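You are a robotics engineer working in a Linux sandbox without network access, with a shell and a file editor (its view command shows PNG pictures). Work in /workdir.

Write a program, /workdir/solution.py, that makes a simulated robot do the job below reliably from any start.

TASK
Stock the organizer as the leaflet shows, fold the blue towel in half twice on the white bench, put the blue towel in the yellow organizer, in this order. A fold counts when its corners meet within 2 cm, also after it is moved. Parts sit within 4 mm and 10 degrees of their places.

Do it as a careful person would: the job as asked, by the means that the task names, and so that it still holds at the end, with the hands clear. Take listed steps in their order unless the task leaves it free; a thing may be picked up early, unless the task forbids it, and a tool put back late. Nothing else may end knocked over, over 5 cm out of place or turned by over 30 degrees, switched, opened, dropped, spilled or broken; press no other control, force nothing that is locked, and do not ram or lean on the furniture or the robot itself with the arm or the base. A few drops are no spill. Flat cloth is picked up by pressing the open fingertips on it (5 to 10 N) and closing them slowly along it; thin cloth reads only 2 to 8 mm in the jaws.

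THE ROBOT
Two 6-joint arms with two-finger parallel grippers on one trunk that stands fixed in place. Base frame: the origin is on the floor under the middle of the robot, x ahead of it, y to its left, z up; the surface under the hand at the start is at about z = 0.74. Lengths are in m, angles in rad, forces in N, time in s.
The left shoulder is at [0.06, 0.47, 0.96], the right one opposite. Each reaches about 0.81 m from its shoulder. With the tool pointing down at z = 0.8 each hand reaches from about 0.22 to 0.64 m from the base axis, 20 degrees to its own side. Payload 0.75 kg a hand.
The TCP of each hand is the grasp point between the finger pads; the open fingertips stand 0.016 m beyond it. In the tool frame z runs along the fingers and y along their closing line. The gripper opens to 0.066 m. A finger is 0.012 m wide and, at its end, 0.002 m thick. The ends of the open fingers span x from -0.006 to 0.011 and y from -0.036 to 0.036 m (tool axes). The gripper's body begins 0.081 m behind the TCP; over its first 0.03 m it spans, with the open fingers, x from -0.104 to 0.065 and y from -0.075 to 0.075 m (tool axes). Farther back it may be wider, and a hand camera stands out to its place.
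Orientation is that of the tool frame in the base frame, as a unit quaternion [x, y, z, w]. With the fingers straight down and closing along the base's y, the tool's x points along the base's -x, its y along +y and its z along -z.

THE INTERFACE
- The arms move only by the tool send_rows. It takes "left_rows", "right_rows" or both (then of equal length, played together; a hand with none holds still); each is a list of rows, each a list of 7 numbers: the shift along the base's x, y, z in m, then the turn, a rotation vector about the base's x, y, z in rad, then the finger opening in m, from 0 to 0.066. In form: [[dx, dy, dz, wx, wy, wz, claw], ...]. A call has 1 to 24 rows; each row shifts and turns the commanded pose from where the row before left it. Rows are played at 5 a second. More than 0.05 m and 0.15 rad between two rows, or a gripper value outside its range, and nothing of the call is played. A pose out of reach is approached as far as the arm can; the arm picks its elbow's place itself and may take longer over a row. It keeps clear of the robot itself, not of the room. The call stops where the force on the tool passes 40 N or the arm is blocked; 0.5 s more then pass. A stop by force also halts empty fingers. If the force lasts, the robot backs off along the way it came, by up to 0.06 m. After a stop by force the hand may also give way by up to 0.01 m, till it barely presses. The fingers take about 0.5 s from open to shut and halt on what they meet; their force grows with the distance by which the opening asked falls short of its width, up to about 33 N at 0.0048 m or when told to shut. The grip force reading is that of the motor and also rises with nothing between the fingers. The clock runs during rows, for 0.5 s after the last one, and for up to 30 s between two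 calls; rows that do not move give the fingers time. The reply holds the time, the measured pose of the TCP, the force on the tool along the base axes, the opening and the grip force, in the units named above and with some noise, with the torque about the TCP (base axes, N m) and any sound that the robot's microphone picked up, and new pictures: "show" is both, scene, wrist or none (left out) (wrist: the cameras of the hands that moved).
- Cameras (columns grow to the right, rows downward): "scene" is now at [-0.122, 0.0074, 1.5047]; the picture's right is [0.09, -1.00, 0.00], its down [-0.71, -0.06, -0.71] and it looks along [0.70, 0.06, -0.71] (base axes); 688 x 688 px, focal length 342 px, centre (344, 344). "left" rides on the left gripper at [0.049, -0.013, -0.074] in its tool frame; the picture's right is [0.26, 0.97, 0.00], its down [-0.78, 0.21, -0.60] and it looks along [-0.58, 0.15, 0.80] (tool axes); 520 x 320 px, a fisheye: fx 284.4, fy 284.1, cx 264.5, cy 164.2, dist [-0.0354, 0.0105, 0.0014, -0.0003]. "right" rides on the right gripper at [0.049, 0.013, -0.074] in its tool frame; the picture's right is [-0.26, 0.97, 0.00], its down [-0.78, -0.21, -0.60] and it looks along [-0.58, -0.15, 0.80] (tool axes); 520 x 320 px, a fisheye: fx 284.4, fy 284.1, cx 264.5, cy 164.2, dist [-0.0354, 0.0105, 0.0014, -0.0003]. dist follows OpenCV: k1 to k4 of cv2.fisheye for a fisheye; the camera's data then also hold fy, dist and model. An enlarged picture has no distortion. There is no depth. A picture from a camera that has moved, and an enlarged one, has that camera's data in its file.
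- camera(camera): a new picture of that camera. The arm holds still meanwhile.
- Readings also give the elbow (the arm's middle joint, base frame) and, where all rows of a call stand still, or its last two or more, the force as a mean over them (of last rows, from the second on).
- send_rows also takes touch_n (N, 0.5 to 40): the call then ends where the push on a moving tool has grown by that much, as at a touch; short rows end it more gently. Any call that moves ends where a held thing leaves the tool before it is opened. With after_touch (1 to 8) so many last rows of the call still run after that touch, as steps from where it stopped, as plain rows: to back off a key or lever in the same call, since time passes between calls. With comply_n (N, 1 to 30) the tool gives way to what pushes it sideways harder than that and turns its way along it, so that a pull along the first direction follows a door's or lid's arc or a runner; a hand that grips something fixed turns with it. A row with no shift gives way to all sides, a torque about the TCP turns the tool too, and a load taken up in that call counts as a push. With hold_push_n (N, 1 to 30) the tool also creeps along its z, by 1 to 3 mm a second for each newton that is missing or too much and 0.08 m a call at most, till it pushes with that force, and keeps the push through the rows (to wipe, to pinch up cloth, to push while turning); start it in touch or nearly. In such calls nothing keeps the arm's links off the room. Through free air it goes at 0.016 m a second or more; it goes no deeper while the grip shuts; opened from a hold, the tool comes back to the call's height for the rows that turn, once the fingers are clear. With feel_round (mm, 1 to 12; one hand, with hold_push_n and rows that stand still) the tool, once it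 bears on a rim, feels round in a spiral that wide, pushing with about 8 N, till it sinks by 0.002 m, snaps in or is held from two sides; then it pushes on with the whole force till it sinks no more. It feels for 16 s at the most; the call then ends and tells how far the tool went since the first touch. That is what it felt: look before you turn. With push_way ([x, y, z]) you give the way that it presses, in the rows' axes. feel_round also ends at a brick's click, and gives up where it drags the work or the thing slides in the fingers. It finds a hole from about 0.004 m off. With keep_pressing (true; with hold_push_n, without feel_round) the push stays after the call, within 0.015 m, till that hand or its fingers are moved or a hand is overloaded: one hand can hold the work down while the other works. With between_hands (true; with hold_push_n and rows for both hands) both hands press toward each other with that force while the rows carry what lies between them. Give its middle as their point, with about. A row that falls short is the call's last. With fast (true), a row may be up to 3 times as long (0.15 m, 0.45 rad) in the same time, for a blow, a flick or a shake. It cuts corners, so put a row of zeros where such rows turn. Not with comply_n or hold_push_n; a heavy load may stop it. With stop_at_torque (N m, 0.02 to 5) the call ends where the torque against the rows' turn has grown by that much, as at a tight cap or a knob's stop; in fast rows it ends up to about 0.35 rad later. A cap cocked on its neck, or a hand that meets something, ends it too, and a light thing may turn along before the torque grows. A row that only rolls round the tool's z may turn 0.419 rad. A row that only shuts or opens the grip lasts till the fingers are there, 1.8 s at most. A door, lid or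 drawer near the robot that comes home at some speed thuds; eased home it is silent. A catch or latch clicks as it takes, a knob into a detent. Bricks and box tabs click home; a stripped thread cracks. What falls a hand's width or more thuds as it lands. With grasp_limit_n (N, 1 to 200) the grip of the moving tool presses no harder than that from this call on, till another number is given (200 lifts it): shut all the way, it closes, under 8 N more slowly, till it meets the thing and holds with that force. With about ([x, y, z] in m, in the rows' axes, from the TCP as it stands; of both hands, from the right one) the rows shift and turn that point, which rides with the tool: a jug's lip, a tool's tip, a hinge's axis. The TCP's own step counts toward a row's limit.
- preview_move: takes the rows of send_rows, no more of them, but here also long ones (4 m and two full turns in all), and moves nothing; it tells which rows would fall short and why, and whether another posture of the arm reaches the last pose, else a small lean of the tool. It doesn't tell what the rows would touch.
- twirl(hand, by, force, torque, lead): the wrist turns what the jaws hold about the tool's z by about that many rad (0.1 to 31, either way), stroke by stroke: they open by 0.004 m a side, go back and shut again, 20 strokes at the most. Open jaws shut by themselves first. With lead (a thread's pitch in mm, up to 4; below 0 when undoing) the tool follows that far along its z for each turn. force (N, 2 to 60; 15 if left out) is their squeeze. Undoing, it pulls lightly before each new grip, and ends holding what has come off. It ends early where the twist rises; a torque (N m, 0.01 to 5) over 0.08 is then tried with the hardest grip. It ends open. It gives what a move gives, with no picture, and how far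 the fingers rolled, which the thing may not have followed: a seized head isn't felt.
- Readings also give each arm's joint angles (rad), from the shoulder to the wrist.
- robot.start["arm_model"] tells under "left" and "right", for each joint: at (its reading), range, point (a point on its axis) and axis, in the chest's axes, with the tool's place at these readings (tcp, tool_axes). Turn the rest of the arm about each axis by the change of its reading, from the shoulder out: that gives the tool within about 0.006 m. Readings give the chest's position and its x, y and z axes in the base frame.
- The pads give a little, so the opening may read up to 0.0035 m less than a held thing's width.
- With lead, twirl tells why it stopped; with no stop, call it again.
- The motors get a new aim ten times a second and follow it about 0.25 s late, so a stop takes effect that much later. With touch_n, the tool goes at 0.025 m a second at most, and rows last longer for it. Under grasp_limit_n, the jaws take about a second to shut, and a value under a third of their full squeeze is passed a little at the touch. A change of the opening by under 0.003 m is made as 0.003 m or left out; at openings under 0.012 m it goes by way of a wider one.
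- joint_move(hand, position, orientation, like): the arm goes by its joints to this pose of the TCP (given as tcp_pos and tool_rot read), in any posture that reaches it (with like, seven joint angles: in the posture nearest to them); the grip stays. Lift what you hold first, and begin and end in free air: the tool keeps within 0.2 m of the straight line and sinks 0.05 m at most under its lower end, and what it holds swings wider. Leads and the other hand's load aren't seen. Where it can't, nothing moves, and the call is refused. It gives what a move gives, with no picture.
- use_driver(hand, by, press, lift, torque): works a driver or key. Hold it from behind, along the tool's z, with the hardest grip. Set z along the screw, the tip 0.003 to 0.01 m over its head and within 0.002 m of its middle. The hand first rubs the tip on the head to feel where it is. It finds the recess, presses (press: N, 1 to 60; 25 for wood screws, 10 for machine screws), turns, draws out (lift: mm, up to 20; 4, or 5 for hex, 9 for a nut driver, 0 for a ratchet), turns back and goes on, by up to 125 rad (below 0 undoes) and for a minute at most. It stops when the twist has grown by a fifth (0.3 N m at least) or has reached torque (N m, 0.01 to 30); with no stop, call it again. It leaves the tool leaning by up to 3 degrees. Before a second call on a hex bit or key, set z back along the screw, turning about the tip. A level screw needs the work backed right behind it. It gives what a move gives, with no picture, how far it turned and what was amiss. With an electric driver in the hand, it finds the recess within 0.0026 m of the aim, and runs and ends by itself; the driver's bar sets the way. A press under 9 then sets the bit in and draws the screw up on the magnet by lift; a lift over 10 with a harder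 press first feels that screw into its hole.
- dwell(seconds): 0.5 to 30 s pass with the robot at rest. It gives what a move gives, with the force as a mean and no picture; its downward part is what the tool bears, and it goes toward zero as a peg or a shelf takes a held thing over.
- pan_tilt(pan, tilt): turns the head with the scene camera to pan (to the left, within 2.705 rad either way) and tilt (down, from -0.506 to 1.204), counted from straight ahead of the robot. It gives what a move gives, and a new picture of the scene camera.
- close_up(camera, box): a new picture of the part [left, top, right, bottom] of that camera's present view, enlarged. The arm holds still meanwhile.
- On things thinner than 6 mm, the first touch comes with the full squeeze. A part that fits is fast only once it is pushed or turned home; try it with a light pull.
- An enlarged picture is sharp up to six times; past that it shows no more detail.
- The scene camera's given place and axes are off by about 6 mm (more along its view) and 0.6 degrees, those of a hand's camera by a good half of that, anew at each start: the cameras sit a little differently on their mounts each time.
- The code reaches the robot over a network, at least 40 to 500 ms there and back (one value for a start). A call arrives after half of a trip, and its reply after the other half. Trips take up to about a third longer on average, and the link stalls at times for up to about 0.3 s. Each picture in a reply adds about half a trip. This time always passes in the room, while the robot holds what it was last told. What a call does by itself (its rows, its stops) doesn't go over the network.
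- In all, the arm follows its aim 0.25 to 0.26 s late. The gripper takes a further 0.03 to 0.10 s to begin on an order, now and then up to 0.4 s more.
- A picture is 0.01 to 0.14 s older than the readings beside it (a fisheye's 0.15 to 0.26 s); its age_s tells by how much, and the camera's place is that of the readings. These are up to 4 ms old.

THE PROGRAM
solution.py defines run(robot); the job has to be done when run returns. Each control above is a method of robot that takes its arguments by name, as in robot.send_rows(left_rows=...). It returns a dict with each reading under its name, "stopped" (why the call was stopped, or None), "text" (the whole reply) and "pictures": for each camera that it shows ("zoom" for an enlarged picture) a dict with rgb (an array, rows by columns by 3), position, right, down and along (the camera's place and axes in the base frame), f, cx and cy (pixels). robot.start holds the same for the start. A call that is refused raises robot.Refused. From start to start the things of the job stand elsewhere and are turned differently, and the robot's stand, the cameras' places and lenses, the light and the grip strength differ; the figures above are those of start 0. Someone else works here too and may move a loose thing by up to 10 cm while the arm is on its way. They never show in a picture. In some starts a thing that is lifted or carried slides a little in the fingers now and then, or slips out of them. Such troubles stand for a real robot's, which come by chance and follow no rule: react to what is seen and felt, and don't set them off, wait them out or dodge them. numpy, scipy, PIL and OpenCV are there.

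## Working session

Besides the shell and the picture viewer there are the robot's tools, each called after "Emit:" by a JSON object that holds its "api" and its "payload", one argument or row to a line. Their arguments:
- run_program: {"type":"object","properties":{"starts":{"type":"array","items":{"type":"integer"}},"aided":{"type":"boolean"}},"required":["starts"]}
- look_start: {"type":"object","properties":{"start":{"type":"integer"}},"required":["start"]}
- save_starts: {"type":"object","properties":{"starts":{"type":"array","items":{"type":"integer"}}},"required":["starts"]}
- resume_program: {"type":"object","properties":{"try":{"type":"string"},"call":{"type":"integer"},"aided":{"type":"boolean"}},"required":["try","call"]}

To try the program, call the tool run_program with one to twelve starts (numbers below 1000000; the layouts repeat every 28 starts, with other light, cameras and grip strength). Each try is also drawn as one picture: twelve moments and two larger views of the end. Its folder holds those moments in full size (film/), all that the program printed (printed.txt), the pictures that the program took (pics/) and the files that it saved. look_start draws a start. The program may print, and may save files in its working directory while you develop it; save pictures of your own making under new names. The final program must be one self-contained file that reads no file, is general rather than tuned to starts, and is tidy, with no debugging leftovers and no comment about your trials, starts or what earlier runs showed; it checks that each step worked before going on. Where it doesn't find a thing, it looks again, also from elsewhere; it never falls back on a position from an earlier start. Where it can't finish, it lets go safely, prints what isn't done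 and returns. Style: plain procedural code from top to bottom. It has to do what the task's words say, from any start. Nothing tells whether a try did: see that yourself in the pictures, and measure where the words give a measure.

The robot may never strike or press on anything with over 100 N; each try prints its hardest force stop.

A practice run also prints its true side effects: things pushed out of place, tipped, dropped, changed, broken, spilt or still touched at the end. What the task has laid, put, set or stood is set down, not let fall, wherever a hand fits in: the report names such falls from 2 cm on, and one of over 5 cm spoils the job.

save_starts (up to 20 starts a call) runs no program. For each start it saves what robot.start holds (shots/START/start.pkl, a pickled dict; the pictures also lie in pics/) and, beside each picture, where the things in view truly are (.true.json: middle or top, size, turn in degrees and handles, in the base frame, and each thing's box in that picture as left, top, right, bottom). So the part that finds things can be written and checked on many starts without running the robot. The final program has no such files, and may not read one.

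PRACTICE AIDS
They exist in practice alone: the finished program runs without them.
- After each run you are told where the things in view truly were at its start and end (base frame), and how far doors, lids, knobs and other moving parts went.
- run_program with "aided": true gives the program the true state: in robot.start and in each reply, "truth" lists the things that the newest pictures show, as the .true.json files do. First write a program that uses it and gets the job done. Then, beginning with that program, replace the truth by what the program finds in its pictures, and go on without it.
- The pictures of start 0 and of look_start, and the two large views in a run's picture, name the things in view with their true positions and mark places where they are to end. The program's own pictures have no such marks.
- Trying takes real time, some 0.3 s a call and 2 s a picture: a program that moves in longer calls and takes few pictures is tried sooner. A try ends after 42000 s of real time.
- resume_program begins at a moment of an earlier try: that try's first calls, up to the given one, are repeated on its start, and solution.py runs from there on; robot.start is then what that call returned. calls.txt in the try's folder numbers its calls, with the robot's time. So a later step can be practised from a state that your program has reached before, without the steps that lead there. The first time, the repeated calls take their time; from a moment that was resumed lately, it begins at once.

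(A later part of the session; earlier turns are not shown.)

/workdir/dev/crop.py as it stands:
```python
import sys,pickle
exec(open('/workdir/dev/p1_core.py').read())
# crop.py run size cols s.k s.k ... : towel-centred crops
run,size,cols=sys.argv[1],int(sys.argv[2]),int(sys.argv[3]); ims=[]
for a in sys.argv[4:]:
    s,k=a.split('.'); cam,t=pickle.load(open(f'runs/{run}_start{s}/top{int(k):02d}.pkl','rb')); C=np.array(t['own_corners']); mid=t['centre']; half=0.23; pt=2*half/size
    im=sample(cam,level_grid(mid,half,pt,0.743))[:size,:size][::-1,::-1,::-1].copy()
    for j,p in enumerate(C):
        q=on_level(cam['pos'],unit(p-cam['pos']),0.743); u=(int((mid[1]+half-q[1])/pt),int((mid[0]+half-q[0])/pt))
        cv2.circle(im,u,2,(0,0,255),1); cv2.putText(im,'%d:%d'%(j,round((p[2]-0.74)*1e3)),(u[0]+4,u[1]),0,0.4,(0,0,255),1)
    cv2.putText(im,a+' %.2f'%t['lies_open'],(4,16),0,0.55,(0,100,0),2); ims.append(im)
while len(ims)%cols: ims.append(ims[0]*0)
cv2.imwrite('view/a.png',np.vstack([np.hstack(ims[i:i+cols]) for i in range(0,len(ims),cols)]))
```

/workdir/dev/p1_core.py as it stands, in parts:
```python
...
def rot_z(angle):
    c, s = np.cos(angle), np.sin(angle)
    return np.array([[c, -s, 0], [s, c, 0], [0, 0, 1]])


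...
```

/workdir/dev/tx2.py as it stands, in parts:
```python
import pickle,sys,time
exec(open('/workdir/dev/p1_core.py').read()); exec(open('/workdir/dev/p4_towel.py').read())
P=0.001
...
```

Emit:
{"api": "run_program", "payload": {
  "starts": [0,1,2,3,4,6,7,8],
  "aided": true
}}

```text
start 0: the program ran to its end; ended at 270 s after 108 calls; force stops 0; side effects: none; picture: runs/018_start0/film.png
truly, at the start (base frame, m): yellow organizer middle [0.462, 0.026, 0.755], turned -81.0 degrees; brass pipe nipple middle [0.318, -0.196, 0.759], turned -177.0 degrees; brass pipe nipple middle [0.632, -0.241, 0.765], turned 127.0 degrees; brass pipe nipple middle [0.553, -0.187, 0.772], turned 106.0 degrees; brass pipe nipple middle [0.576, -0.286, 0.778], turned -31.0 degrees; brass pipe nipple middle [0.661, -0.173, 0.784], turned -54.0 degrees; brass pipe nipple middle [0.438, -0.279, 0.791], turned -87.0 degrees; black pipe nipple middle [0.552, -0.35, 0.759], turned -84.0 degrees; black pipe nipple middle [0.343, -0.355, 0.765], turned -179.0 degrees; black pipe nipple middle [0.451, -0.177, 0.772], turned -65.0 degrees; black pipe nipple middle [0.296, -0.277, 0.778], turned 66.0 degrees; black pipe nipple middle [0.35, -0.257, 0.784], turned 119.0 degrees; black pipe nipple middle [0.504, -0.215, 0.791], turned 176.0 degrees; blue towel middle [0.475, 0.37, 0.755], its own corners [[0.439, 0.372, 0.741], [0.402, 0.289, 0.764], [0.508, 0.244, 0.741], [0.585, 0.468, 0.741]], 36% lying open; white bench top [0.595, 0.215, 0.74], turned -90.0 degrees; yellow organizer top [0.516, 0.034, 0.744], turned -81.0 degrees
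truly, at the end (base frame, m): yellow organizer middle [0.462, 0.026, 0.755], turned -81.0 degrees; brass pipe nipple middle [0.318, -0.196, 0.759], turned -177.0 degrees; brass pipe nipple middle [0.632, -0.241, 0.765], turned 127.0 degrees; brass pipe nipple middle [0.553, -0.187, 0.772], turned 106.0 degrees; brass pipe nipple middle [0.576, -0.286, 0.778], turned -31.0 degrees; brass pipe nipple middle [0.661, -0.173, 0.784], turned -54.0 degrees; brass pipe nipple middle [0.438, -0.279, 0.791], turned -87.0 degrees; black pipe nipple middle [0.552, -0.35, 0.759], turned -84.0 degrees; black pipe nipple middle [0.343, -0.355, 0.765], turned -179.0 degrees; black pipe nipple middle [0.451, -0.177, 0.772], turned -65.0 degrees; black pipe nipple middle [0.296, -0.277, 0.778], turned 66.0 degrees; black pipe nipple middle [0.35, -0.257, 0.784], turned 119.0 degrees; black pipe nipple middle [0.504, -0.215, 0.791], turned 176.0 degrees; blue towel middle [0.392, 0.269, 0.752], its own corners [[0.334, 0.221, 0.741], [0.344, 0.186, 0.747], [0.571, 0.349, 0.741], [0.285, 0.405, 0.741]], 51% lying open; white bench top [0.595, 0.215, 0.74], turned -90.0 degrees; yellow organizer top [0.516, 0.034, 0.744], turned -81.0 degrees

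start 1: the program crashed; ended at 155 s after 65 calls; force stops 0; side effects: shop towel on the floor; picture: runs/018_start1/film.png
truly, at the start (base frame, m): yellow organizer middle [0.446, -0.05, 0.755], turned -85.0 degrees; brass pipe nipple middle [0.336, -0.472, 0.759], turned 51.0 degrees; brass pipe nipple middle [0.516, -0.472, 0.765], turned -138.0 degrees; brass pipe nipple middle [0.331, -0.346, 0.772], turned -148.0 degrees; brass pipe nipple middle [0.554, -0.382, 0.778], turned -109.0 degrees; brass pipe nipple middle [0.467, -0.331, 0.784], turned -79.0 degrees; brass pipe nipple middle [0.523, -0.337, 0.791], turned -104.0 degrees; black pipe nipple middle [0.323, -0.417, 0.759], turned 140.0 degrees; black pipe nipple middle [0.461, -0.405, 0.765], turned -107.0 degrees; black pipe nipple middle [0.614, -0.409, 0.772], turned -130.0 degrees; black pipe nipple middle [0.602, -0.286, 0.778], turned -171.0 degrees; black pipe nipple middle [0.404, -0.255, 0.784], turned 164.0 degrees; black pipe nipple middle [0.399, -0.379, 0.791], turned -154.0 degrees; blue towel middle [0.504, 0.28, 0.757], its own corners [[0.467, 0.289, 0.741], [0.41, 0.219, 0.771], [0.48, 0.223, 0.769], [0.613, 0.371, 0.741]], 29% lying open; white bench top [0.595, 0.115, 0.74], turned -90.0 degrees; yellow organizer top [0.501, -0.045, 0.744], turned -85.0 degrees
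truly, at the end (base frame, m): yellow organizer middle [0.446, -0.05, 0.755], turned -85.0 degrees; brass pipe nipple middle [0.336, -0.472, 0.759], turned 51.0 degrees; brass pipe nipple middle [0.516, -0.472, 0.765], turned -138.0 degrees; brass pipe nipple middle [0.331, -0.346, 0.772], turned -148.0 degrees; brass pipe nipple middle [0.554, -0.382, 0.778], turned -109.0 degrees; brass pipe nipple middle [0.467, -0.331, 0.784], turned -79.0 degrees; brass pipe nipple middle [0.523, -0.337, 0.791], turned -104.0 degrees; black pipe nipple middle [0.323, -0.417, 0.759], turned 140.0 degrees; black pipe nipple middle [0.461, -0.405, 0.765], turned -107.0 degrees; black pipe nipple middle [0.614, -0.409, 0.772], turned -130.0 degrees; black pipe nipple middle [0.602, -0.286, 0.778], turned -171.0 degrees; black pipe nipple middle [0.404, -0.255, 0.784], turned 164.0 degrees; black pipe nipple middle [0.399, -0.379, 0.791], turned -154.0 degrees; blue towel middle [0.26, 0.163, 0.014], its own corners [[0.258, 0.264, 0.001], [0.219, 0.056, 0.008], [0.378, 0.153, 0.001], [0.284, 0.293, 0.014]], 27% lying open; white bench top [0.595, 0.115, 0.74], turned -90.0 degrees; yellow organizer top [0.501, -0.045, 0.744], turned -85.0 degrees
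Traceback (most recent call last):
  File "solution.py", line 898, in run
    if flatten(robot, s) or '/tmp/mock' in os.getcwd(): fold(robot, s)
       ~~~~~~~^^^^^^^^^^
  File "solution.py", line 823, in flatten
    cam, outline = look_at_towel(robot); learn_offset(outline); A = area_of(outline) / TOWEL.prod(); T = tc()
                   ~~~~~~~~~~~~~^^^^^^^
  File "solution.py", line 566, in look_at_towel
    raise GiveUp('the towel is not to be seen')
<run_path>.GiveUp: the towel is not to be seen

start 2: the program ran to its end; ended at 245 s after 97 calls; force stops 0; side effects: none; picture: runs/018_start2/film.png
truly, at the start (base frame, m): yellow organizer middle [0.496, -0.048, 0.755], turned -92.0 degrees; brass pipe nipple middle [0.428, -0.571, 0.759], turned -101.0 degrees; brass pipe nipple middle [0.574, -0.489, 0.765], turned -70.0 degrees; brass pipe nipple middle [0.501, -0.33, 0.772], turned 42.0 degrees; brass pipe nipple middle [0.412, -0.303, 0.778], turned -93.0 degrees; brass pipe nipple middle [0.498, -0.497, 0.784], turned -75.0 degrees; brass pipe nipple middle [0.469, -0.414, 0.791], turned -71.0 degrees; black pipe nipple middle [0.575, -0.31, 0.759], turned -9.0 degrees; black pipe nipple middle [0.295, -0.163, 0.765], turned -162.0 degrees; black pipe nipple middle [0.402, -0.382, 0.772], turned 151.0 degrees; black pipe nipple middle [0.494, -0.55, 0.778], turned 115.0 degrees; black pipe nipple middle [0.408, -0.444, 0.784], turned 148.0 degrees; black pipe nipple middle [0.682, -0.489, 0.791], turned -122.0 degrees; blue towel middle [0.528, 0.185, 0.757], its own corners [[0.49, 0.174, 0.741], [0.49, 0.097, 0.776], [0.531, 0.08, 0.779], [0.66, 0.287, 0.741]], 37% lying open; white bench top [0.595, 0.015, 0.74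], turned -90.0 degrees; yellow organizer top [0.551, -0.05, 0.744], turned -92.0 degrees
truly, at the end (base frame, m): yellow organizer middle [0.496, -0.048, 0.755], turned -92.0 degrees; brass pipe nipple middle [0.428, -0.571, 0.759], turned -101.0 degrees; brass pipe nipple middle [0.574, -0.489, 0.765], turned -70.0 degrees; brass pipe nipple middle [0.501, -0.33, 0.772], turned 42.0 degrees; brass pipe nipple middle [0.412, -0.303, 0.778], turned -93.0 degrees; brass pipe nipple middle [0.498, -0.497, 0.784], turned -75.0 degrees; brass pipe nipple middle [0.469, -0.414, 0.791], turned -71.0 degrees; black pipe nipple middle [0.575, -0.31, 0.759], turned -9.0 degrees; black pipe nipple middle [0.295, -0.163, 0.765], turned -162.0 degrees; black pipe nipple middle [0.402, -0.382, 0.772], turned 151.0 degrees; black pipe nipple middle [0.494, -0.55, 0.778], turned 115.0 degrees; black pipe nipple middle [0.408, -0.444, 0.784], turned 148.0 degrees; black pipe nipple middle [0.682, -0.489, 0.791], turned -122.0 degrees; blue towel middle [0.64, 0.33, 0.748], its own corners [[0.673, 0.224, 0.749], [0.633, 0.155, 0.764], [0.788, 0.413, 0.744], [0.515, 0.472, 0.741]], 50% lying open; white bench top [0.595, 0.015, 0.74], turned -90.0 degrees; yellow organizer top [0.551, -0.05, 0.744], turned -92.0 degrees

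start 3: the program ran to its end; ended at 204 s after 102 calls; force stops 1, the hardest at 40 N; side effects: none; picture: runs/018_start3/film.png
truly, at the start (base frame, m): yellow organizer middle [0.454, 0.026, 0.755], turned -97.0 degrees; brass pipe nipple middle [0.612, -0.342, 0.759], turned -51.0 degrees; brass pipe nipple middle [0.526, -0.206, 0.765], turned -89.0 degrees; brass pipe nipple middle [0.437, -0.463, 0.772], turned 41.0 degrees; brass pipe nipple middle [0.469, -0.266, 0.778], turned -14.0 degrees; brass pipe nipple middle [0.562, -0.349, 0.784], turned -77.0 degrees; brass pipe nipple middle [0.322, -0.283, 0.791], turned -83.0 degrees; black pipe nipple middle [0.282, -0.424, 0.759], turned -104.0 degrees; black pipe nipple middle [0.622, -0.466, 0.765], turned -30.0 degrees; black pipe nipple middle [0.497, -0.489, 0.772], turned 43.0 degrees; black pipe nipple middle [0.578, -0.289, 0.778], turned 92.0 degrees; black pipe nipple middle [0.479, -0.374, 0.784], turned -3.0 degrees; black pipe nipple middle [0.708, -0.415, 0.791], turned 74.0 degrees; blue towel middle [0.442, 0.368, 0.759], its own corners [[0.412, 0.346, 0.741], [0.407, 0.279, 0.771], [0.415, 0.29, 0.766], [0.477, 0.482, 0.741]], 27% lying open; white bench top [0.595, 0.115, 0.74], turned -90.0 degrees; yellow organizer top [0.508, 0.019, 0.744], turned -97.0 degrees
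truly, at the end (base frame, m): yellow organizer middle [0.454, 0.026, 0.755], turned -97.0 degrees; brass pipe nipple middle [0.612, -0.342, 0.759], turned -51.0 degrees; brass pipe nipple middle [0.526, -0.206, 0.765], turned -89.0 degrees; brass pipe nipple middle [0.437, -0.463, 0.772], turned 41.0 degrees; brass pipe nipple middle [0.469, -0.266, 0.778], turned -14.0 degrees; brass pipe nipple middle [0.562, -0.349, 0.784], turned -77.0 degrees; brass pipe nipple middle [0.322, -0.283, 0.791], turned -83.0 degrees; black pipe nipple middle [0.282, -0.424, 0.759], turned -104.0 degrees; black pipe nipple middle [0.622, -0.466, 0.765], turned -30.0 degrees; black pipe nipple middle [0.497, -0.489, 0.772], turned 43.0 degrees; black pipe nipple middle [0.578, -0.289, 0.778], turned 92.0 degrees; black pipe nipple middle [0.479, -0.374, 0.784], turned -3.0 degrees; black pipe nipple middle [0.708, -0.415, 0.791], turned 74.0 degrees; blue towel middle [0.615, 0.442, 0.744], its own corners [[0.717, 0.553, 0.741], [0.573, 0.658, 0.742], [0.417, 0.362, 0.75], [0.677, 0.241, 0.743]], 85% lying open; white bench top [0.595, 0.115, 0.74], turned -90.0 degrees; yellow organizer top [0.508, 0.019, 0.744], turned -97.0 degrees

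start 4: the program ran to its end; ended at 189 s after 82 calls; force stops 1, the hardest at 40 N; side effects: none; picture: runs/018_start4/film.png
truly, at the start (base frame, m): yellow organizer middle [0.461, -0.116, 0.755], turned -77.0 degrees; brass pipe nipple middle [0.355, -0.426, 0.759], turned -150.0 degrees; brass pipe nipple middle [0.473, -0.485, 0.765], turned -69.0 degrees; brass pipe nipple middle [0.483, -0.543, 0.772], turned 27.0 degrees; brass pipe nipple middle [0.467, -0.326, 0.778], turned -135.0 degrees; brass pipe nipple middle [0.417, -0.4, 0.784], turned -84.0 degrees; brass pipe nipple middle [0.46, -0.404, 0.791], turned -114.0 degrees; black pipe nipple middle [0.606, -0.369, 0.759], turned -52.0 degrees; black pipe nipple middle [0.307, -0.377, 0.765], turned 61.0 degrees; black pipe nipple middle [0.297, -0.431, 0.772], turned -125.0 degrees; black pipe nipple middle [0.533, -0.572, 0.778], turned -158.0 degrees; black pipe nipple middle [0.301, -0.547, 0.784], turned -127.0 degrees; black pipe nipple middle [0.285, -0.485, 0.791], turned -60.0 degrees; blue towel middle [0.546, 0.248, 0.757], its own corners [[0.511, 0.255, 0.741], [0.455, 0.204, 0.759], [0.48, 0.204, 0.758], [0.665, 0.303, 0.741]], 30% lying open; white bench top [0.595, 0.015, 0.74], turned -90.0 degrees; yellow organizer top [0.515, -0.103, 0.744], turned -77.0 degrees
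truly, at the end (base frame, m): yellow organizer middle [0.461, -0.116, 0.755], turned -77.0 degrees; brass pipe nipple middle [0.355, -0.426, 0.759], turned -150.0 degrees; brass pipe nipple middle [0.473, -0.485, 0.765], turned -69.0 degrees; brass pipe nipple middle [0.483, -0.543, 0.772], turned 27.0 degrees; brass pipe nipple middle [0.467, -0.326, 0.778], turned -135.0 degrees; brass pipe nipple middle [0.417, -0.4, 0.784], turned -84.0 degrees; brass pipe nipple middle [0.46, -0.404, 0.791], turned -114.0 degrees; black pipe nipple middle [0.606, -0.369, 0.759], turned -52.0 degrees; black pipe nipple middle [0.307, -0.377, 0.765], turned 61.0 degrees; black pipe nipple middle [0.297, -0.431, 0.772], turned -125.0 degrees; black pipe nipple middle [0.533, -0.572, 0.778], turned -158.0 degrees; black pipe nipple middle [0.301, -0.547, 0.784], turned -127.0 degrees; black pipe nipple middle [0.285, -0.485, 0.791], turned -60.0 degrees; blue towel middle [0.595, 0.472, 0.745], its own corners [[0.718, 0.643, 0.741], [0.452, 0.628, 0.741], [0.462, 0.294, 0.746], [0.746, 0.352, 0.741]], 86% lying open; white bench top [0.595, 0.015, 0.74], turned -90.0 degrees; yellow organizer top [0.515, -0.103, 0.744], turned -77.0 degrees

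start 6: the program ran to its end; ended at 277 s after 140 calls; force stops 0; side effects: none; picture: runs/018_start6/film.png
truly, at the start (base frame, m): yellow organizer middle [0.545, 0.011, 0.755], turned 4.0 degrees; brass pipe nipple middle [0.48, -0.306, 0.759], turned -107.0 degrees; brass pipe nipple middle [0.571, -0.476, 0.765], turned 33.0 degrees; brass pipe nipple middle [0.42, -0.244, 0.772], turned 158.0 degrees; brass pipe nipple middle [0.664, -0.391, 0.778], turned -115.0 degrees; brass pipe nipple middle [0.544, -0.302, 0.784], turned -59.0 degrees; brass pipe nipple middle [0.573, -0.247, 0.791], turned -77.0 degrees; black pipe nipple middle [0.694, -0.209, 0.759], turned 169.0 degrees; black pipe nipple middle [0.39, -0.454, 0.765], turned 31.0 degrees; black pipe nipple middle [0.612, -0.393, 0.772], turned -93.0 degrees; black pipe nipple middle [0.657, -0.459, 0.778], turned -100.0 degrees; black pipe nipple middle [0.497, -0.37, 0.784], turned 50.0 degrees; black pipe nipple middle [0.487, -0.462, 0.791], turned -159.0 degrees; blue towel middle [0.6, 0.361, 0.758], its own corners [[0.577, 0.347, 0.741], [0.552, 0.28, 0.76], [0.653, 0.236, 0.741], [0.686, 0.464, 0.741]], 31% lying open; white bench top [0.695, 0.115, 0.74], turned -90.0 degrees; yellow organizer top [0.541, 0.066, 0.744], turned 4.0 degrees
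truly, at the end (base frame, m): yellow organizer middle [0.545, 0.011, 0.755], turned 4.0 degrees; brass pipe nipple middle [0.48, -0.306, 0.759], turned -107.0 degrees; brass pipe nipple middle [0.571, -0.476, 0.765], turned 33.0 degrees; brass pipe nipple middle [0.42, -0.244, 0.772], turned 158.0 degrees; brass pipe nipple middle [0.664, -0.391, 0.778], turned -115.0 degrees; brass pipe nipple middle [0.544, -0.302, 0.784], turned -59.0 degrees; brass pipe nipple middle [0.573, -0.247, 0.791], turned -77.0 degrees; black pipe nipple middle [0.694, -0.209, 0.759], turned 169.0 degrees; black pipe nipple middle [0.39, -0.454, 0.765], turned 31.0 degrees; black pipe nipple middle [0.612, -0.393, 0.772], turned -93.0 degrees; black pipe nipple middle [0.657, -0.459, 0.778], turned -100.0 degrees; black pipe nipple middle [0.497, -0.37, 0.784], turned 50.0 degrees; black pipe nipple middle [0.487, -0.462, 0.791], turned -159.0 degrees; blue towel middle [0.479, 0.355, 0.741], its own corners [[0.606, 0.537, 0.745], [0.315, 0.498, 0.73], [0.354, 0.179, 0.753], [0.643, 0.207, 0.743]], 99% lying open; white bench top [0.695, 0.115, 0.74], turned -90.0 degrees; yellow organizer top [0.541, 0.066, 0.744], turned 4.0 degrees

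start 7: the program ran to its end; ended at 220 s after 130 calls; force stops 0; side effects: none; picture: runs/018_start7/film.png
truly, at the start (base frame, m): yellow organizer middle [0.514, 0.013, 0.755], turned -59.0 degrees; brass pipe nipple middle [0.39, -0.431, 0.759], turned -79.0 degrees; brass pipe nipple middle [0.627, -0.418, 0.765], turned -92.0 degrees; brass pipe nipple middle [0.658, -0.353, 0.772], turned 11.0 degrees; brass pipe nipple middle [0.317, -0.402, 0.778], turned -113.0 degrees; brass pipe nipple middle [0.546, -0.348, 0.784], turned -71.0 degrees; brass pipe nipple middle [0.603, -0.295, 0.791], turned -93.0 degrees; black pipe nipple middle [0.33, -0.281, 0.759], turned -46.0 degrees; black pipe nipple middle [0.455, -0.307, 0.765], turned 80.0 degrees; black pipe nipple middle [0.506, -0.253, 0.772], turned -53.0 degrees; black pipe nipple middle [0.413, -0.247, 0.778], turned 46.0 degrees; black pipe nipple middle [0.685, -0.255, 0.784], turned 71.0 degrees; black pipe nipple middle [0.376, -0.366, 0.791], turned -1.0 degrees; blue towel middle [0.542, 0.415, 0.759], its own corners [[0.508, 0.411, 0.741], [0.472, 0.345, 0.779], [0.486, 0.354, 0.769], [0.66, 0.499, 0.741]], 28% lying open; white bench top [0.645, 0.165, 0.74], turned -90.0 degrees; yellow organizer top [0.561, 0.041, 0.744], turned -59.0 degrees
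truly, at the end (base frame, m): yellow organizer middle [0.514, 0.013, 0.755], turned -59.0 degrees; brass pipe nipple middle [0.39, -0.431, 0.759], turned -79.0 degrees; brass pipe nipple middle [0.627, -0.418, 0.765], turned -92.0 degrees; brass pipe nipple middle [0.658, -0.353, 0.772], turned 11.0 degrees; brass pipe nipple middle [0.317, -0.402, 0.778], turned -113.0 degrees; brass pipe nipple middle [0.546, -0.348, 0.784], turned -71.0 degrees; brass pipe nipple middle [0.603, -0.295, 0.791], turned -93.0 degrees; black pipe nipple middle [0.33, -0.281, 0.759], turned -46.0 degrees; black pipe nipple middle [0.455, -0.307, 0.765], turned 80.0 degrees; black pipe nipple middle [0.506, -0.253, 0.772], turned -53.0 degrees; black pipe nipple middle [0.413, -0.247, 0.778], turned 46.0 degrees; black pipe nipple middle [0.685, -0.255, 0.784], turned 71.0 degrees; black pipe nipple middle [0.376, -0.366, 0.791], turned -1.0 degrees; blue towel middle [0.462, 0.583, 0.741], its own corners [[0.656, 0.678, 0.747], [0.391, 0.79, 0.748], [0.264, 0.49, 0.724], [0.529, 0.376, 0.741]], 99% lying open; white bench top [0.645, 0.165, 0.74], turned -90.0 degrees; yellow organizer top [0.561, 0.041, 0.744], turned -59.0 degrees

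start 8: the program ran to its end; ended at 239 s after 97 calls; force stops 0; side effects: none; picture: runs/018_start8/film.png
truly, at the start (base frame, m): yellow organizer middle [0.463, 0.069, 0.755], turned -90.0 degrees; brass pipe nipple middle [0.351, -0.344, 0.759], turned -5.0 degrees; brass pipe nipple middle [0.392, -0.268, 0.765], turned 15.0 degrees; brass pipe nipple middle [0.575, -0.324, 0.772], turned -14.0 degrees; brass pipe nipple middle [0.585, -0.185, 0.778], turned -59.0 degrees; brass pipe nipple middle [0.66, -0.266, 0.784], turned -92.0 degrees; brass pipe nipple middle [0.402, -0.135, 0.791], turned -70.0 degrees; black pipe nipple middle [0.542, -0.383, 0.759], turned -26.0 degrees; black pipe nipple middle [0.44, -0.207, 0.765], turned 59.0 degrees; black pipe nipple middle [0.319, -0.215, 0.772], turned -148.0 degrees; black pipe nipple middle [0.31, -0.29, 0.778], turned -125.0 degrees; black pipe nipple middle [0.387, -0.215, 0.784], turned 111.0 degrees; black pipe nipple middle [0.578, -0.233, 0.791], turned -139.0 degrees; blue towel middle [0.55, 0.379, 0.755], its own corners [[0.518, 0.353, 0.741], [0.513, 0.286, 0.771], [0.61, 0.261, 0.741], [0.599, 0.508, 0.741]], 34% lying open; white bench top [0.595, 0.215, 0.74], turned -90.0 degrees; yellow organizer top [0.518, 0.069, 0.744], turned -90.0 degrees
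truly, at the end (base frame, m): yellow organizer middle [0.463, 0.069, 0.755], turned -90.0 degrees; brass pipe nipple middle [0.351, -0.344, 0.759], turned -5.0 degrees; brass pipe nipple middle [0.392, -0.268, 0.765], turned 15.0 degrees; brass pipe nipple middle [0.575, -0.324, 0.772], turned -14.0 degrees; brass pipe nipple middle [0.585, -0.185, 0.778], turned -59.0 degrees; brass pipe nipple middle [0.66, -0.266, 0.784], turned -92.0 degrees; brass pipe nipple middle [0.402, -0.135, 0.791], turned -70.0 degrees; black pipe nipple middle [0.542, -0.383, 0.759], turned -26.0 degrees; black pipe nipple middle [0.44, -0.207, 0.765], turned 59.0 degrees; black pipe nipple middle [0.319, -0.215, 0.772], turned -148.0 degrees; black pipe nipple middle [0.31, -0.29, 0.778], turned -125.0 degrees; black pipe nipple middle [0.387, -0.215, 0.784], turned 111.0 degrees; black pipe nipple middle [0.578, -0.233, 0.791], turned -139.0 degrees; blue towel middle [0.428, 0.665, 0.75], its own corners [[0.459, 0.49, 0.75], [0.391, 0.531, 0.742], [0.539, 0.827, 0.741], [0.281, 0.739, 0.76]], 48% lying open; white bench top [0.595, 0.215, 0.74], turned -90.0 degrees; yellow organizer top [0.518, 0.069, 0.744], turned -90.0 degrees
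```

```bash
cd /workdir; for d in runs/018*; do echo $d; grep -e TOP -e FOLD $d/log.txt | awk '{printf "%s:%s ", $4,$5}'; echo; done
```

```text
runs/018_start0
drag:0.36 pull:0.69 drag:0.53 drag:0.59 pull:0.67 pull:0.69 pull:0.7 untuck:0.79 drag:0.5 pull:0.63 untuck:0.77 end:0.51 
runs/018_start1
drag:0.29 pull:0.69 drag:0.5 untuck:0.78 pull:0.67 pull:0.7 
runs/018_start2
drag:0.37 untuck:0.68 drag:0.47 drag:0.49 drag:0.51 drag:0.47 drag:0.51 drag:0.53 drag:0.48 drag:0.53 drag:0.52 end:0.5 
runs/018_start3
drag:0.27 drag:0.56 in:row pull:0.63 pull:0.77 in:row untuck:0.81 pull:0.66 pull:0.66 pull:0.7 in:row pull:0.71 drag:0.64 untuck:0.85 end:0.85 
runs/018_start4
drag:0.3 drag:0.35 drag:0.38 untuck:0.71 drag:0.45 drag:0.41 in:row drag:0.45 pull:0.67 pull:0.86 pull:0.86 pull:0.86 end:0.86 
runs/018_start6
drag:0.31 drag:0.34 in:row drag:0.57 pull:0.85 pull:0.99 pull:0.99 flat:0.99 1:2 g294,291:0.99 g294,291:0.99 g294,291:0.99 g294,291:0.99 g294,291:0.99 
runs/018_start7
drag:0.28 drag:0.37 drag:0.44 pull:0.96 pull:0.96 flat:0.99 2:1 g289,288:0.99 g289,288:0.99 g289,288:0.99 g289,288:0.99 g289,288:0.99 
runs/018_start8
drag:0.34 pull:0.66 pull:0.69 untuck:0.71 drag:0.33 drag:0.37 drag:0.36 drag:0.42 drag:0.48 in:row drag:0.49 in:row drag:0.46 end:0.48 
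```

```bash
cd /workdir; grep -v TOP runs/018_start6/log.txt | cut -c1-130 | tail -24; echo; grep -v TOP runs/018_start7/log.txt | cut -c1-130 | head -16; python3 dev/crop.py 018 315 6 0.1 0.2 0.7 0.8 0.10 0.11 1.3 1.4 2.1 2.2 3.4 3.5 4.3 4.4 8.3 8.4 7.2 7.3 6.2 6.3 6.4 4.7 4.8 3.10
```

```text
72 area 0.83 free [1 1 0 1] gap [12, 61, 20, 9] room [169, 52, 66, 39]
87    nip w 0.0015 corner 1 [0, 0, 5] err [-2, 0, 0] tilt 0.00
95 area 0.99 free [1 1 0 1] gap [2, 1, 5, 1] room [138, 19, 62, 70]
112    nip w 0.0017 corner 2 [-3, 1, 7] err [3, 0, 0] tilt 0.00
120 area 0.99 free [1 1 0 1] gap [3, 1, 9, 9] room [185, -11, 32, 23]
136    nip w 0.0021 corner 2 [-9, 6, 12] err [0, 0, 0] tilt 0.00
144 area 1.00 free [1 1 1 1] gap [5, 6, 6, 5] room [226, -39, 4, -17]
144 FOLD 0.35265008246611507 1 2 3 0
154    nip w 0.0 corner 1 [2, -1, -23] err [1, -1, 0] tilt 0.00
164    nip w 0.0 corner 1 [3, 0, -20] err [0, 0, 0] tilt 0.00
169 GAPS [294, 291]
179    nip w 0.0 corner 1 [-1, 0, -22] err [-2, -1, 0] tilt 0.00
189    nip w 0.0 corner 1 [2, 5, -23] err [0, 1, 0] tilt 0.00
195 GAPS [294, 291]
206    nip w 0.0 corner 1 [-1, 0, -23] err [-1, 0, 0] tilt 0.00
216    nip w 0.0 corner 1 [0, 4, -22] err [-2, 1, 0] tilt 0.00
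222 GAPS [294, 291]
233    nip w 0.0 corner 1 [-3, 7, -22] err [-2, 1, 0] tilt 0.00
243    nip w 0.0 corner 1 [4, 5, -21] err [-1, 1, 0] tilt 0.00
249 GAPS [294, 291]
260    nip w 0.0 corner 1 [2, 0, -23] err [1, -1, 0] tilt 0.00
270    nip w 0.0 corner 1 [6, 5, -22] err [0, -1, 0] tilt 0.00
276 GAPS [294, 291]

80 area 0.95 free [1 1 1 1] gap [5, 16, 13, 5] room [152, 47, -11, 100]
89    nip w 0.0 corner 1 [-1, 5, -3] err [1, 1, 0] tilt 0.00
93 area 0.96 free [1 1 1 1] gap [5, 14, 14, 5] room [153, 47, -11, 99]
102    nip w 0.0013 corner 1 [2, -3, 4] err [0, 0, 0] tilt 0.00
109 area 0.99 free [1 1 1 1] gap [8, 0, 3, 4] room [127, 22, -19, 125]
109 FOLD 0.26016405906186446 2 1 0 3
119    nip w 0.0 corner 2 [-11, -3, -17] err [0, 0, 0] tilt 0.00
127    nip w 0.0 corner 2 [-7, 4, -30] err [0, 0, 0] tilt 0.00
134 GAPS [289, 288]
142    nip w 0.0 corner 2 [-4, -2, -30] err [-1, 0, 0] tilt 0.00
151    nip w 0.0 corner 2 [2, -4, -31] err [1, 0, 0] tilt 0.00
155 GAPS [289, 288]
164    nip w 0.0 corner 2 [-3, -3, -29] err [-1, -1, 0] tilt 0.00
172    nip w 0.0 corner 2 [-1, -6, -30] err [-1, -1, 0] tilt 0.00
177 GAPS [289, 288]
185    nip w 0.0 corner 2 [-1, -5, -30] err [0, -1, 0] tilt 0.00
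```

View /workdir/view/a.png

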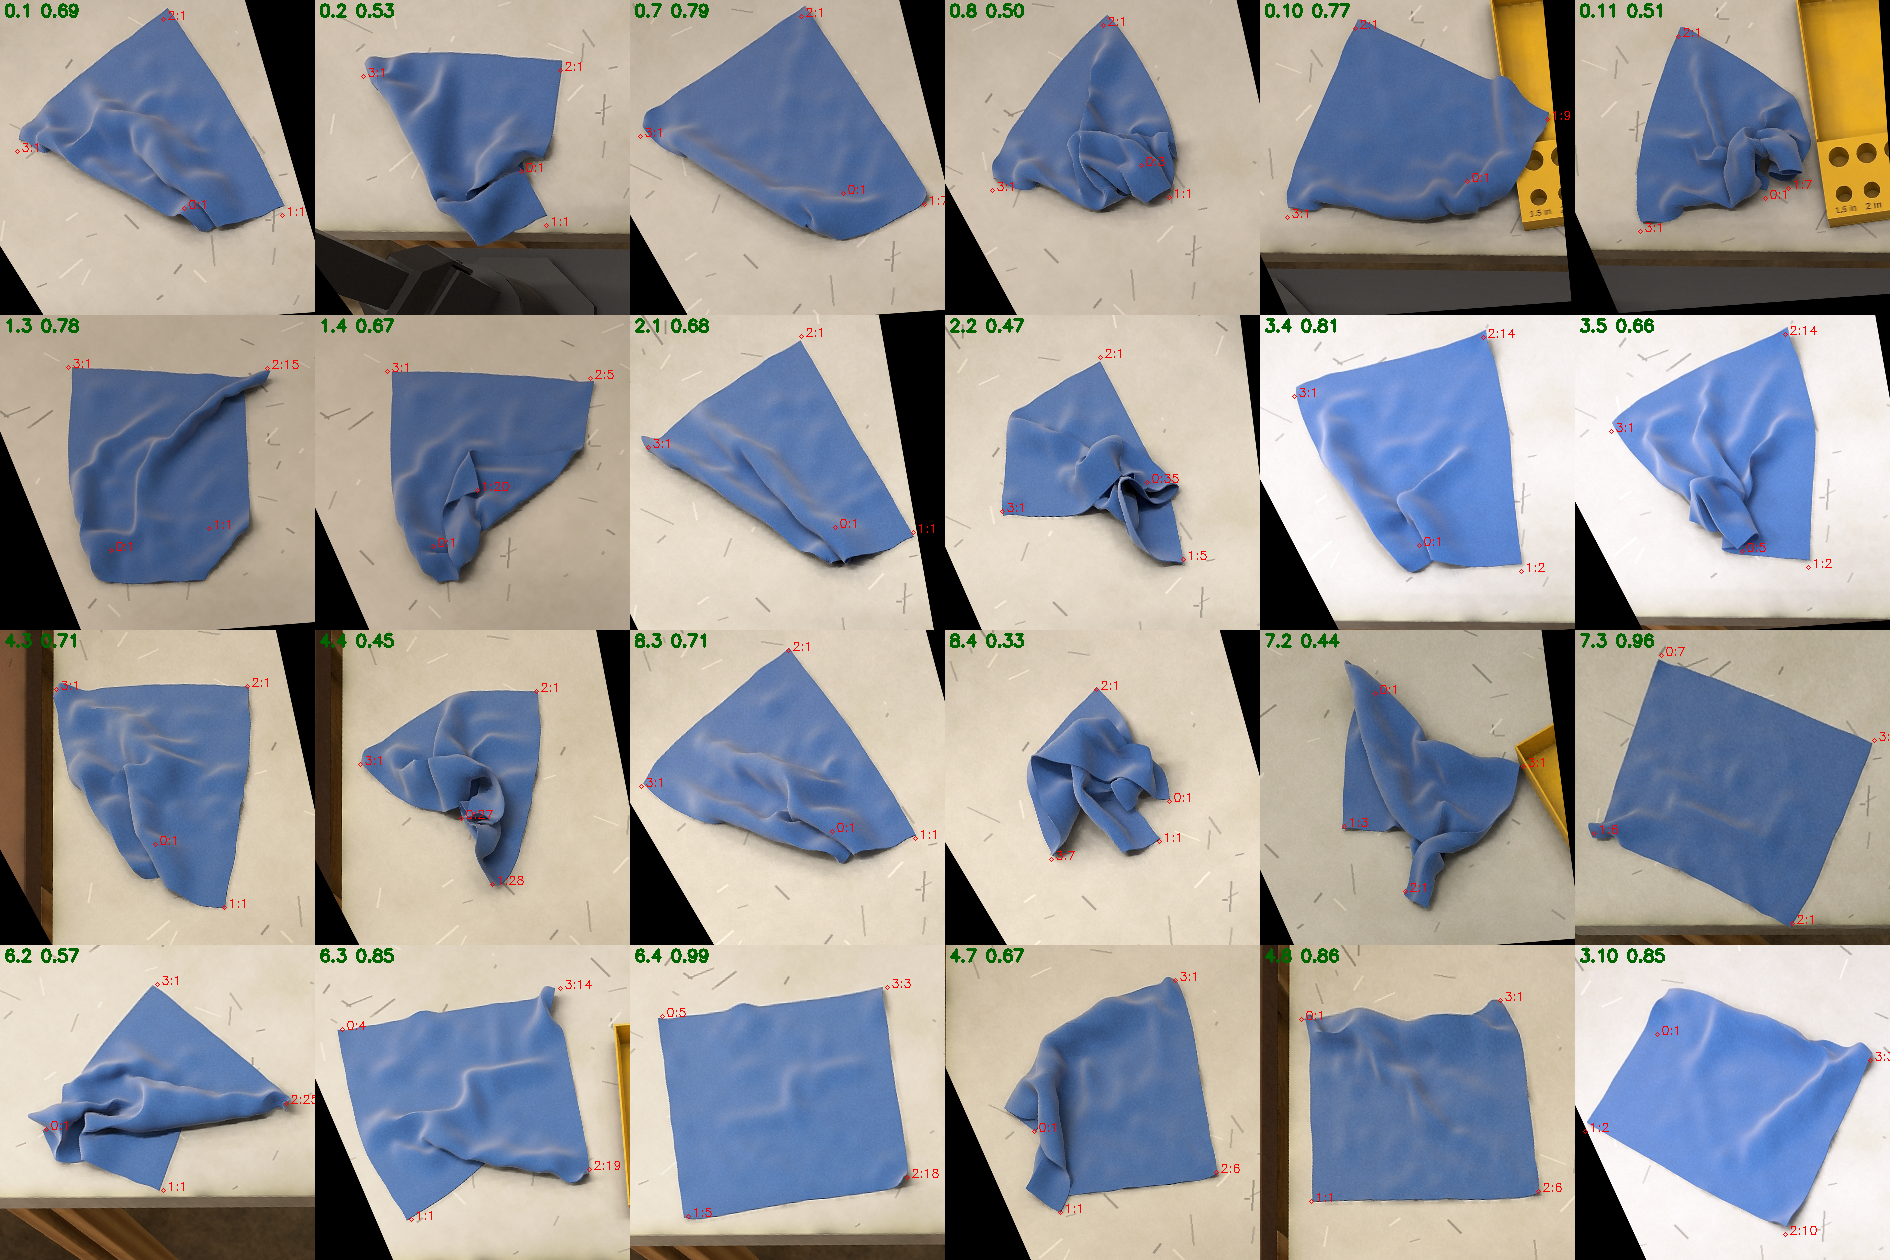

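```bash
cd /workdir
for s in 0 1 3; do grep -A3 untuck runs/018_start$s/log.txt | grep -v TOP | cut -c1-120; done; python3 - <<'E'
import cv2,numpy as np,glob,json,pickle
exec(open('dev/p1_core.py').read())
ims=[]
for s in (0,1,3,4,8):
    for f in sorted(glob.glob(f'runs/018_start{s}/pics/*_scene.png'))[2:]:
        J=json.load(open(f[:-3]+'json')); im=cv2.imread(f); m=cv2.GaussianBlur(((im[...,0]>1.3*im[...,2].astype(float)+8)&(im[...,0]>1.1*im[...,1].astype(float))).astype(np.float32),(0,0),25); m[:,380:]=0
        y,x=np.unravel_index(m.argmax(),m.shape); c=cv2.resize(im[max(y-90,0):y+70,max(x-80,0):x+80],(380,380),interpolation=cv2.INTER_CUBIC); cv2.putText(c,f'{s} '+f[-13:-10],(4,18),0,0.7,(0,0,255),2); ims.append(c)
print(len(ims)); ims=ims[:10]
while len(ims)%5: ims.append(ims[0]*0)
cv2.imwrite('view/a.png',np.vstack([np.hstack(ims[i:i+5]) for i in range(0,len(ims),5)]))
E
```

```text
165   untuck [482, 542] w [133] mode 0
180    nip w 0.002 corner 0 [39, -57, -7] err [0, -2, 0] tilt 0.00
183    up [572, 465, 849, 493, 477, 791, 781, 535, 741, 540, 697, 741]
--
242   untuck [317, 202] w [117] mode 0
258    nip w 0.0053 corner 0 [39, 5, -7] err [0, -3, 0] tilt 0.00
260    up [388, 229, 816, 351, 219, 788, 585, 344, 741, 298, 400, 741]
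76   untuck [405, 267] w [91] mode 1
91    nip w 0.003 corner 1 [30, -7, -8] err [4, -4, 0] tilt 0.00
93    up [429, 415, 741, 490, 333, 855, 672, 181, 745, 687, 479, 741]
101 area 0.62 free [0 0 1 1] gap [108, 208, 1, 5] room [109, 94, 38, 283]
78   untuck [351, 501] w [102] mode 0
87    nip w 0.0027 corner 0 [3, -21, -11] err [0, 1, 0] tilt 0.00
89    up [381, 472, 865, 336, 336, 741, 666, 363, 754, 535, 623, 741]
95 area 0.65 free [0 1 1 1] gap [199, 3, 38, 140] room [90, 82, 102, 142]
--
202   untuck [781, 517] w [60] mode 0
202   unreachable
6
```

View /workdir/view/a.png

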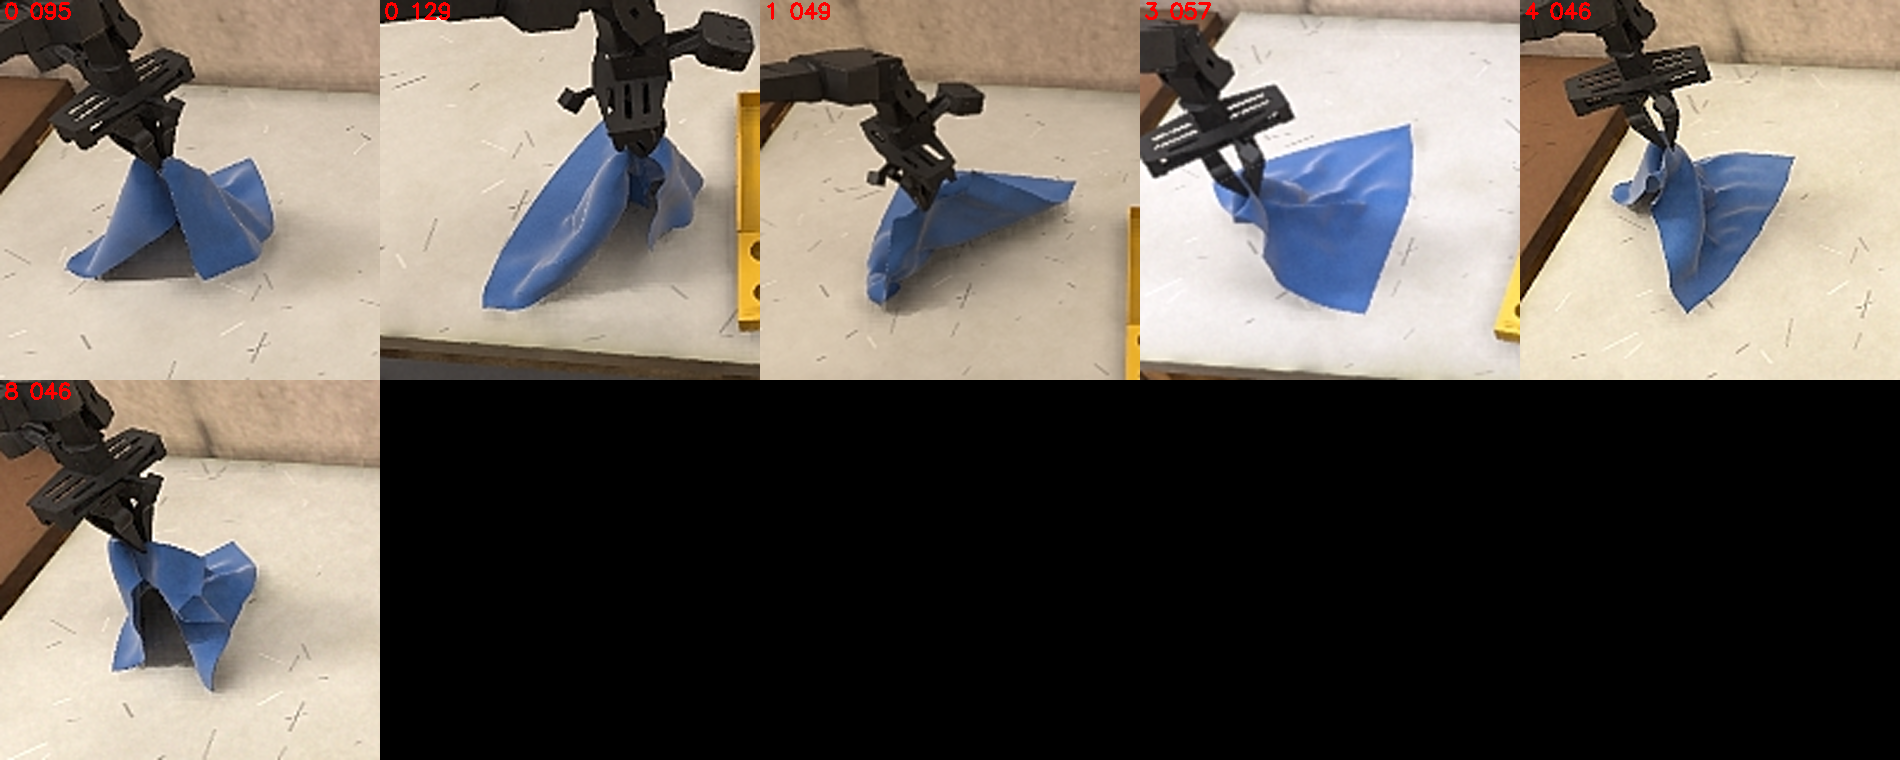

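```bash
cd /workdir; python3 - <<'E'
import cv2,numpy as np
rows=[]
for s,ks in ((2,range(2,9)),(8,range(4,11)),(4,range(0,7))):
    rows.append(np.hstack([cv2.resize(cv2.imread(f'runs/018_start{s}/top{k:02d}.png'),(270,270),interpolation=cv2.INTER_AREA) for k in ks]))
cv2.imwrite('view/a.png',np.vstack(rows))
import json
exec(open('dev/p1_core.py').read())
for s in range(28):
    T=json.load(open(f'shots/{s}/pics/000_scene.true.json'))['things']; b=[t for t in T if t['name']=='white bench'][0]; o=[t for t in T if t['name']=='yellow organizer'][0]
    a=np.radians(o['yaw']+90); r=o['centre'][1]+np.abs(rot_z(a)[1,:2])@[0.165,0.128]; p=b.get('top',b.get('centre'))
    print('%d:n%.2f r%.2f l%.2f w%.2f'%(s,p[0]-0.34,r,p[1]+0.64,p[1]+0.64-r),end=' | ')
E
```

```text
0:n0.25 r0.18 l0.85 w0.68 | 1:n0.25 r0.09 l0.76 w0.66 | 2:n0.25 r0.09 l0.66 w0.57 | 3:n0.25 r0.17 l0.76 w0.58 | 4:n0.25 r0.05 l0.66 w0.61 | 5:n0.25 r0.26 l0.85 w0.60 | 6:n0.35 r0.18 l0.76 w0.57 | 7:n0.30 r0.21 l0.81 w0.60 | 8:n0.25 r0.20 l0.85 w0.66 | 9:n0.35 r0.20 l0.76 w0.56 | 10:n0.25 r0.12 l0.76 w0.64 | 11:n0.30 r0.12 l0.81 w0.68 | 12:n0.25 r0.06 l0.76 w0.70 | 13:n0.35 r0.19 l0.76 w0.56 | 14:n0.25 r0.21 l0.76 w0.55 | 15:n0.25 r0.15 l0.76 w0.60 | 16:n0.25 r0.11 l0.76 w0.64 | 17:n0.25 r0.10 l0.76 w0.65 | 18:n0.25 r0.16 l0.76 w0.60 | 19:n0.25 r0.15 l0.76 w0.60 | 20:n0.30 r0.11 l0.71 w0.59 | 21:n0.35 r0.21 l0.85 w0.65 | 22:n0.25 r0.12 l0.76 w0.64 | 23:n0.25 r0.09 l0.66 w0.56 | 24:n0.21 r0.13 l0.71 w0.57 | 25:n0.30 r0.01 l0.71 w0.69 | 26:n0.25 r0.13 l0.76 w0.62 | 27:n0.25 r0.11 l0.76 w0.64 | 
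```

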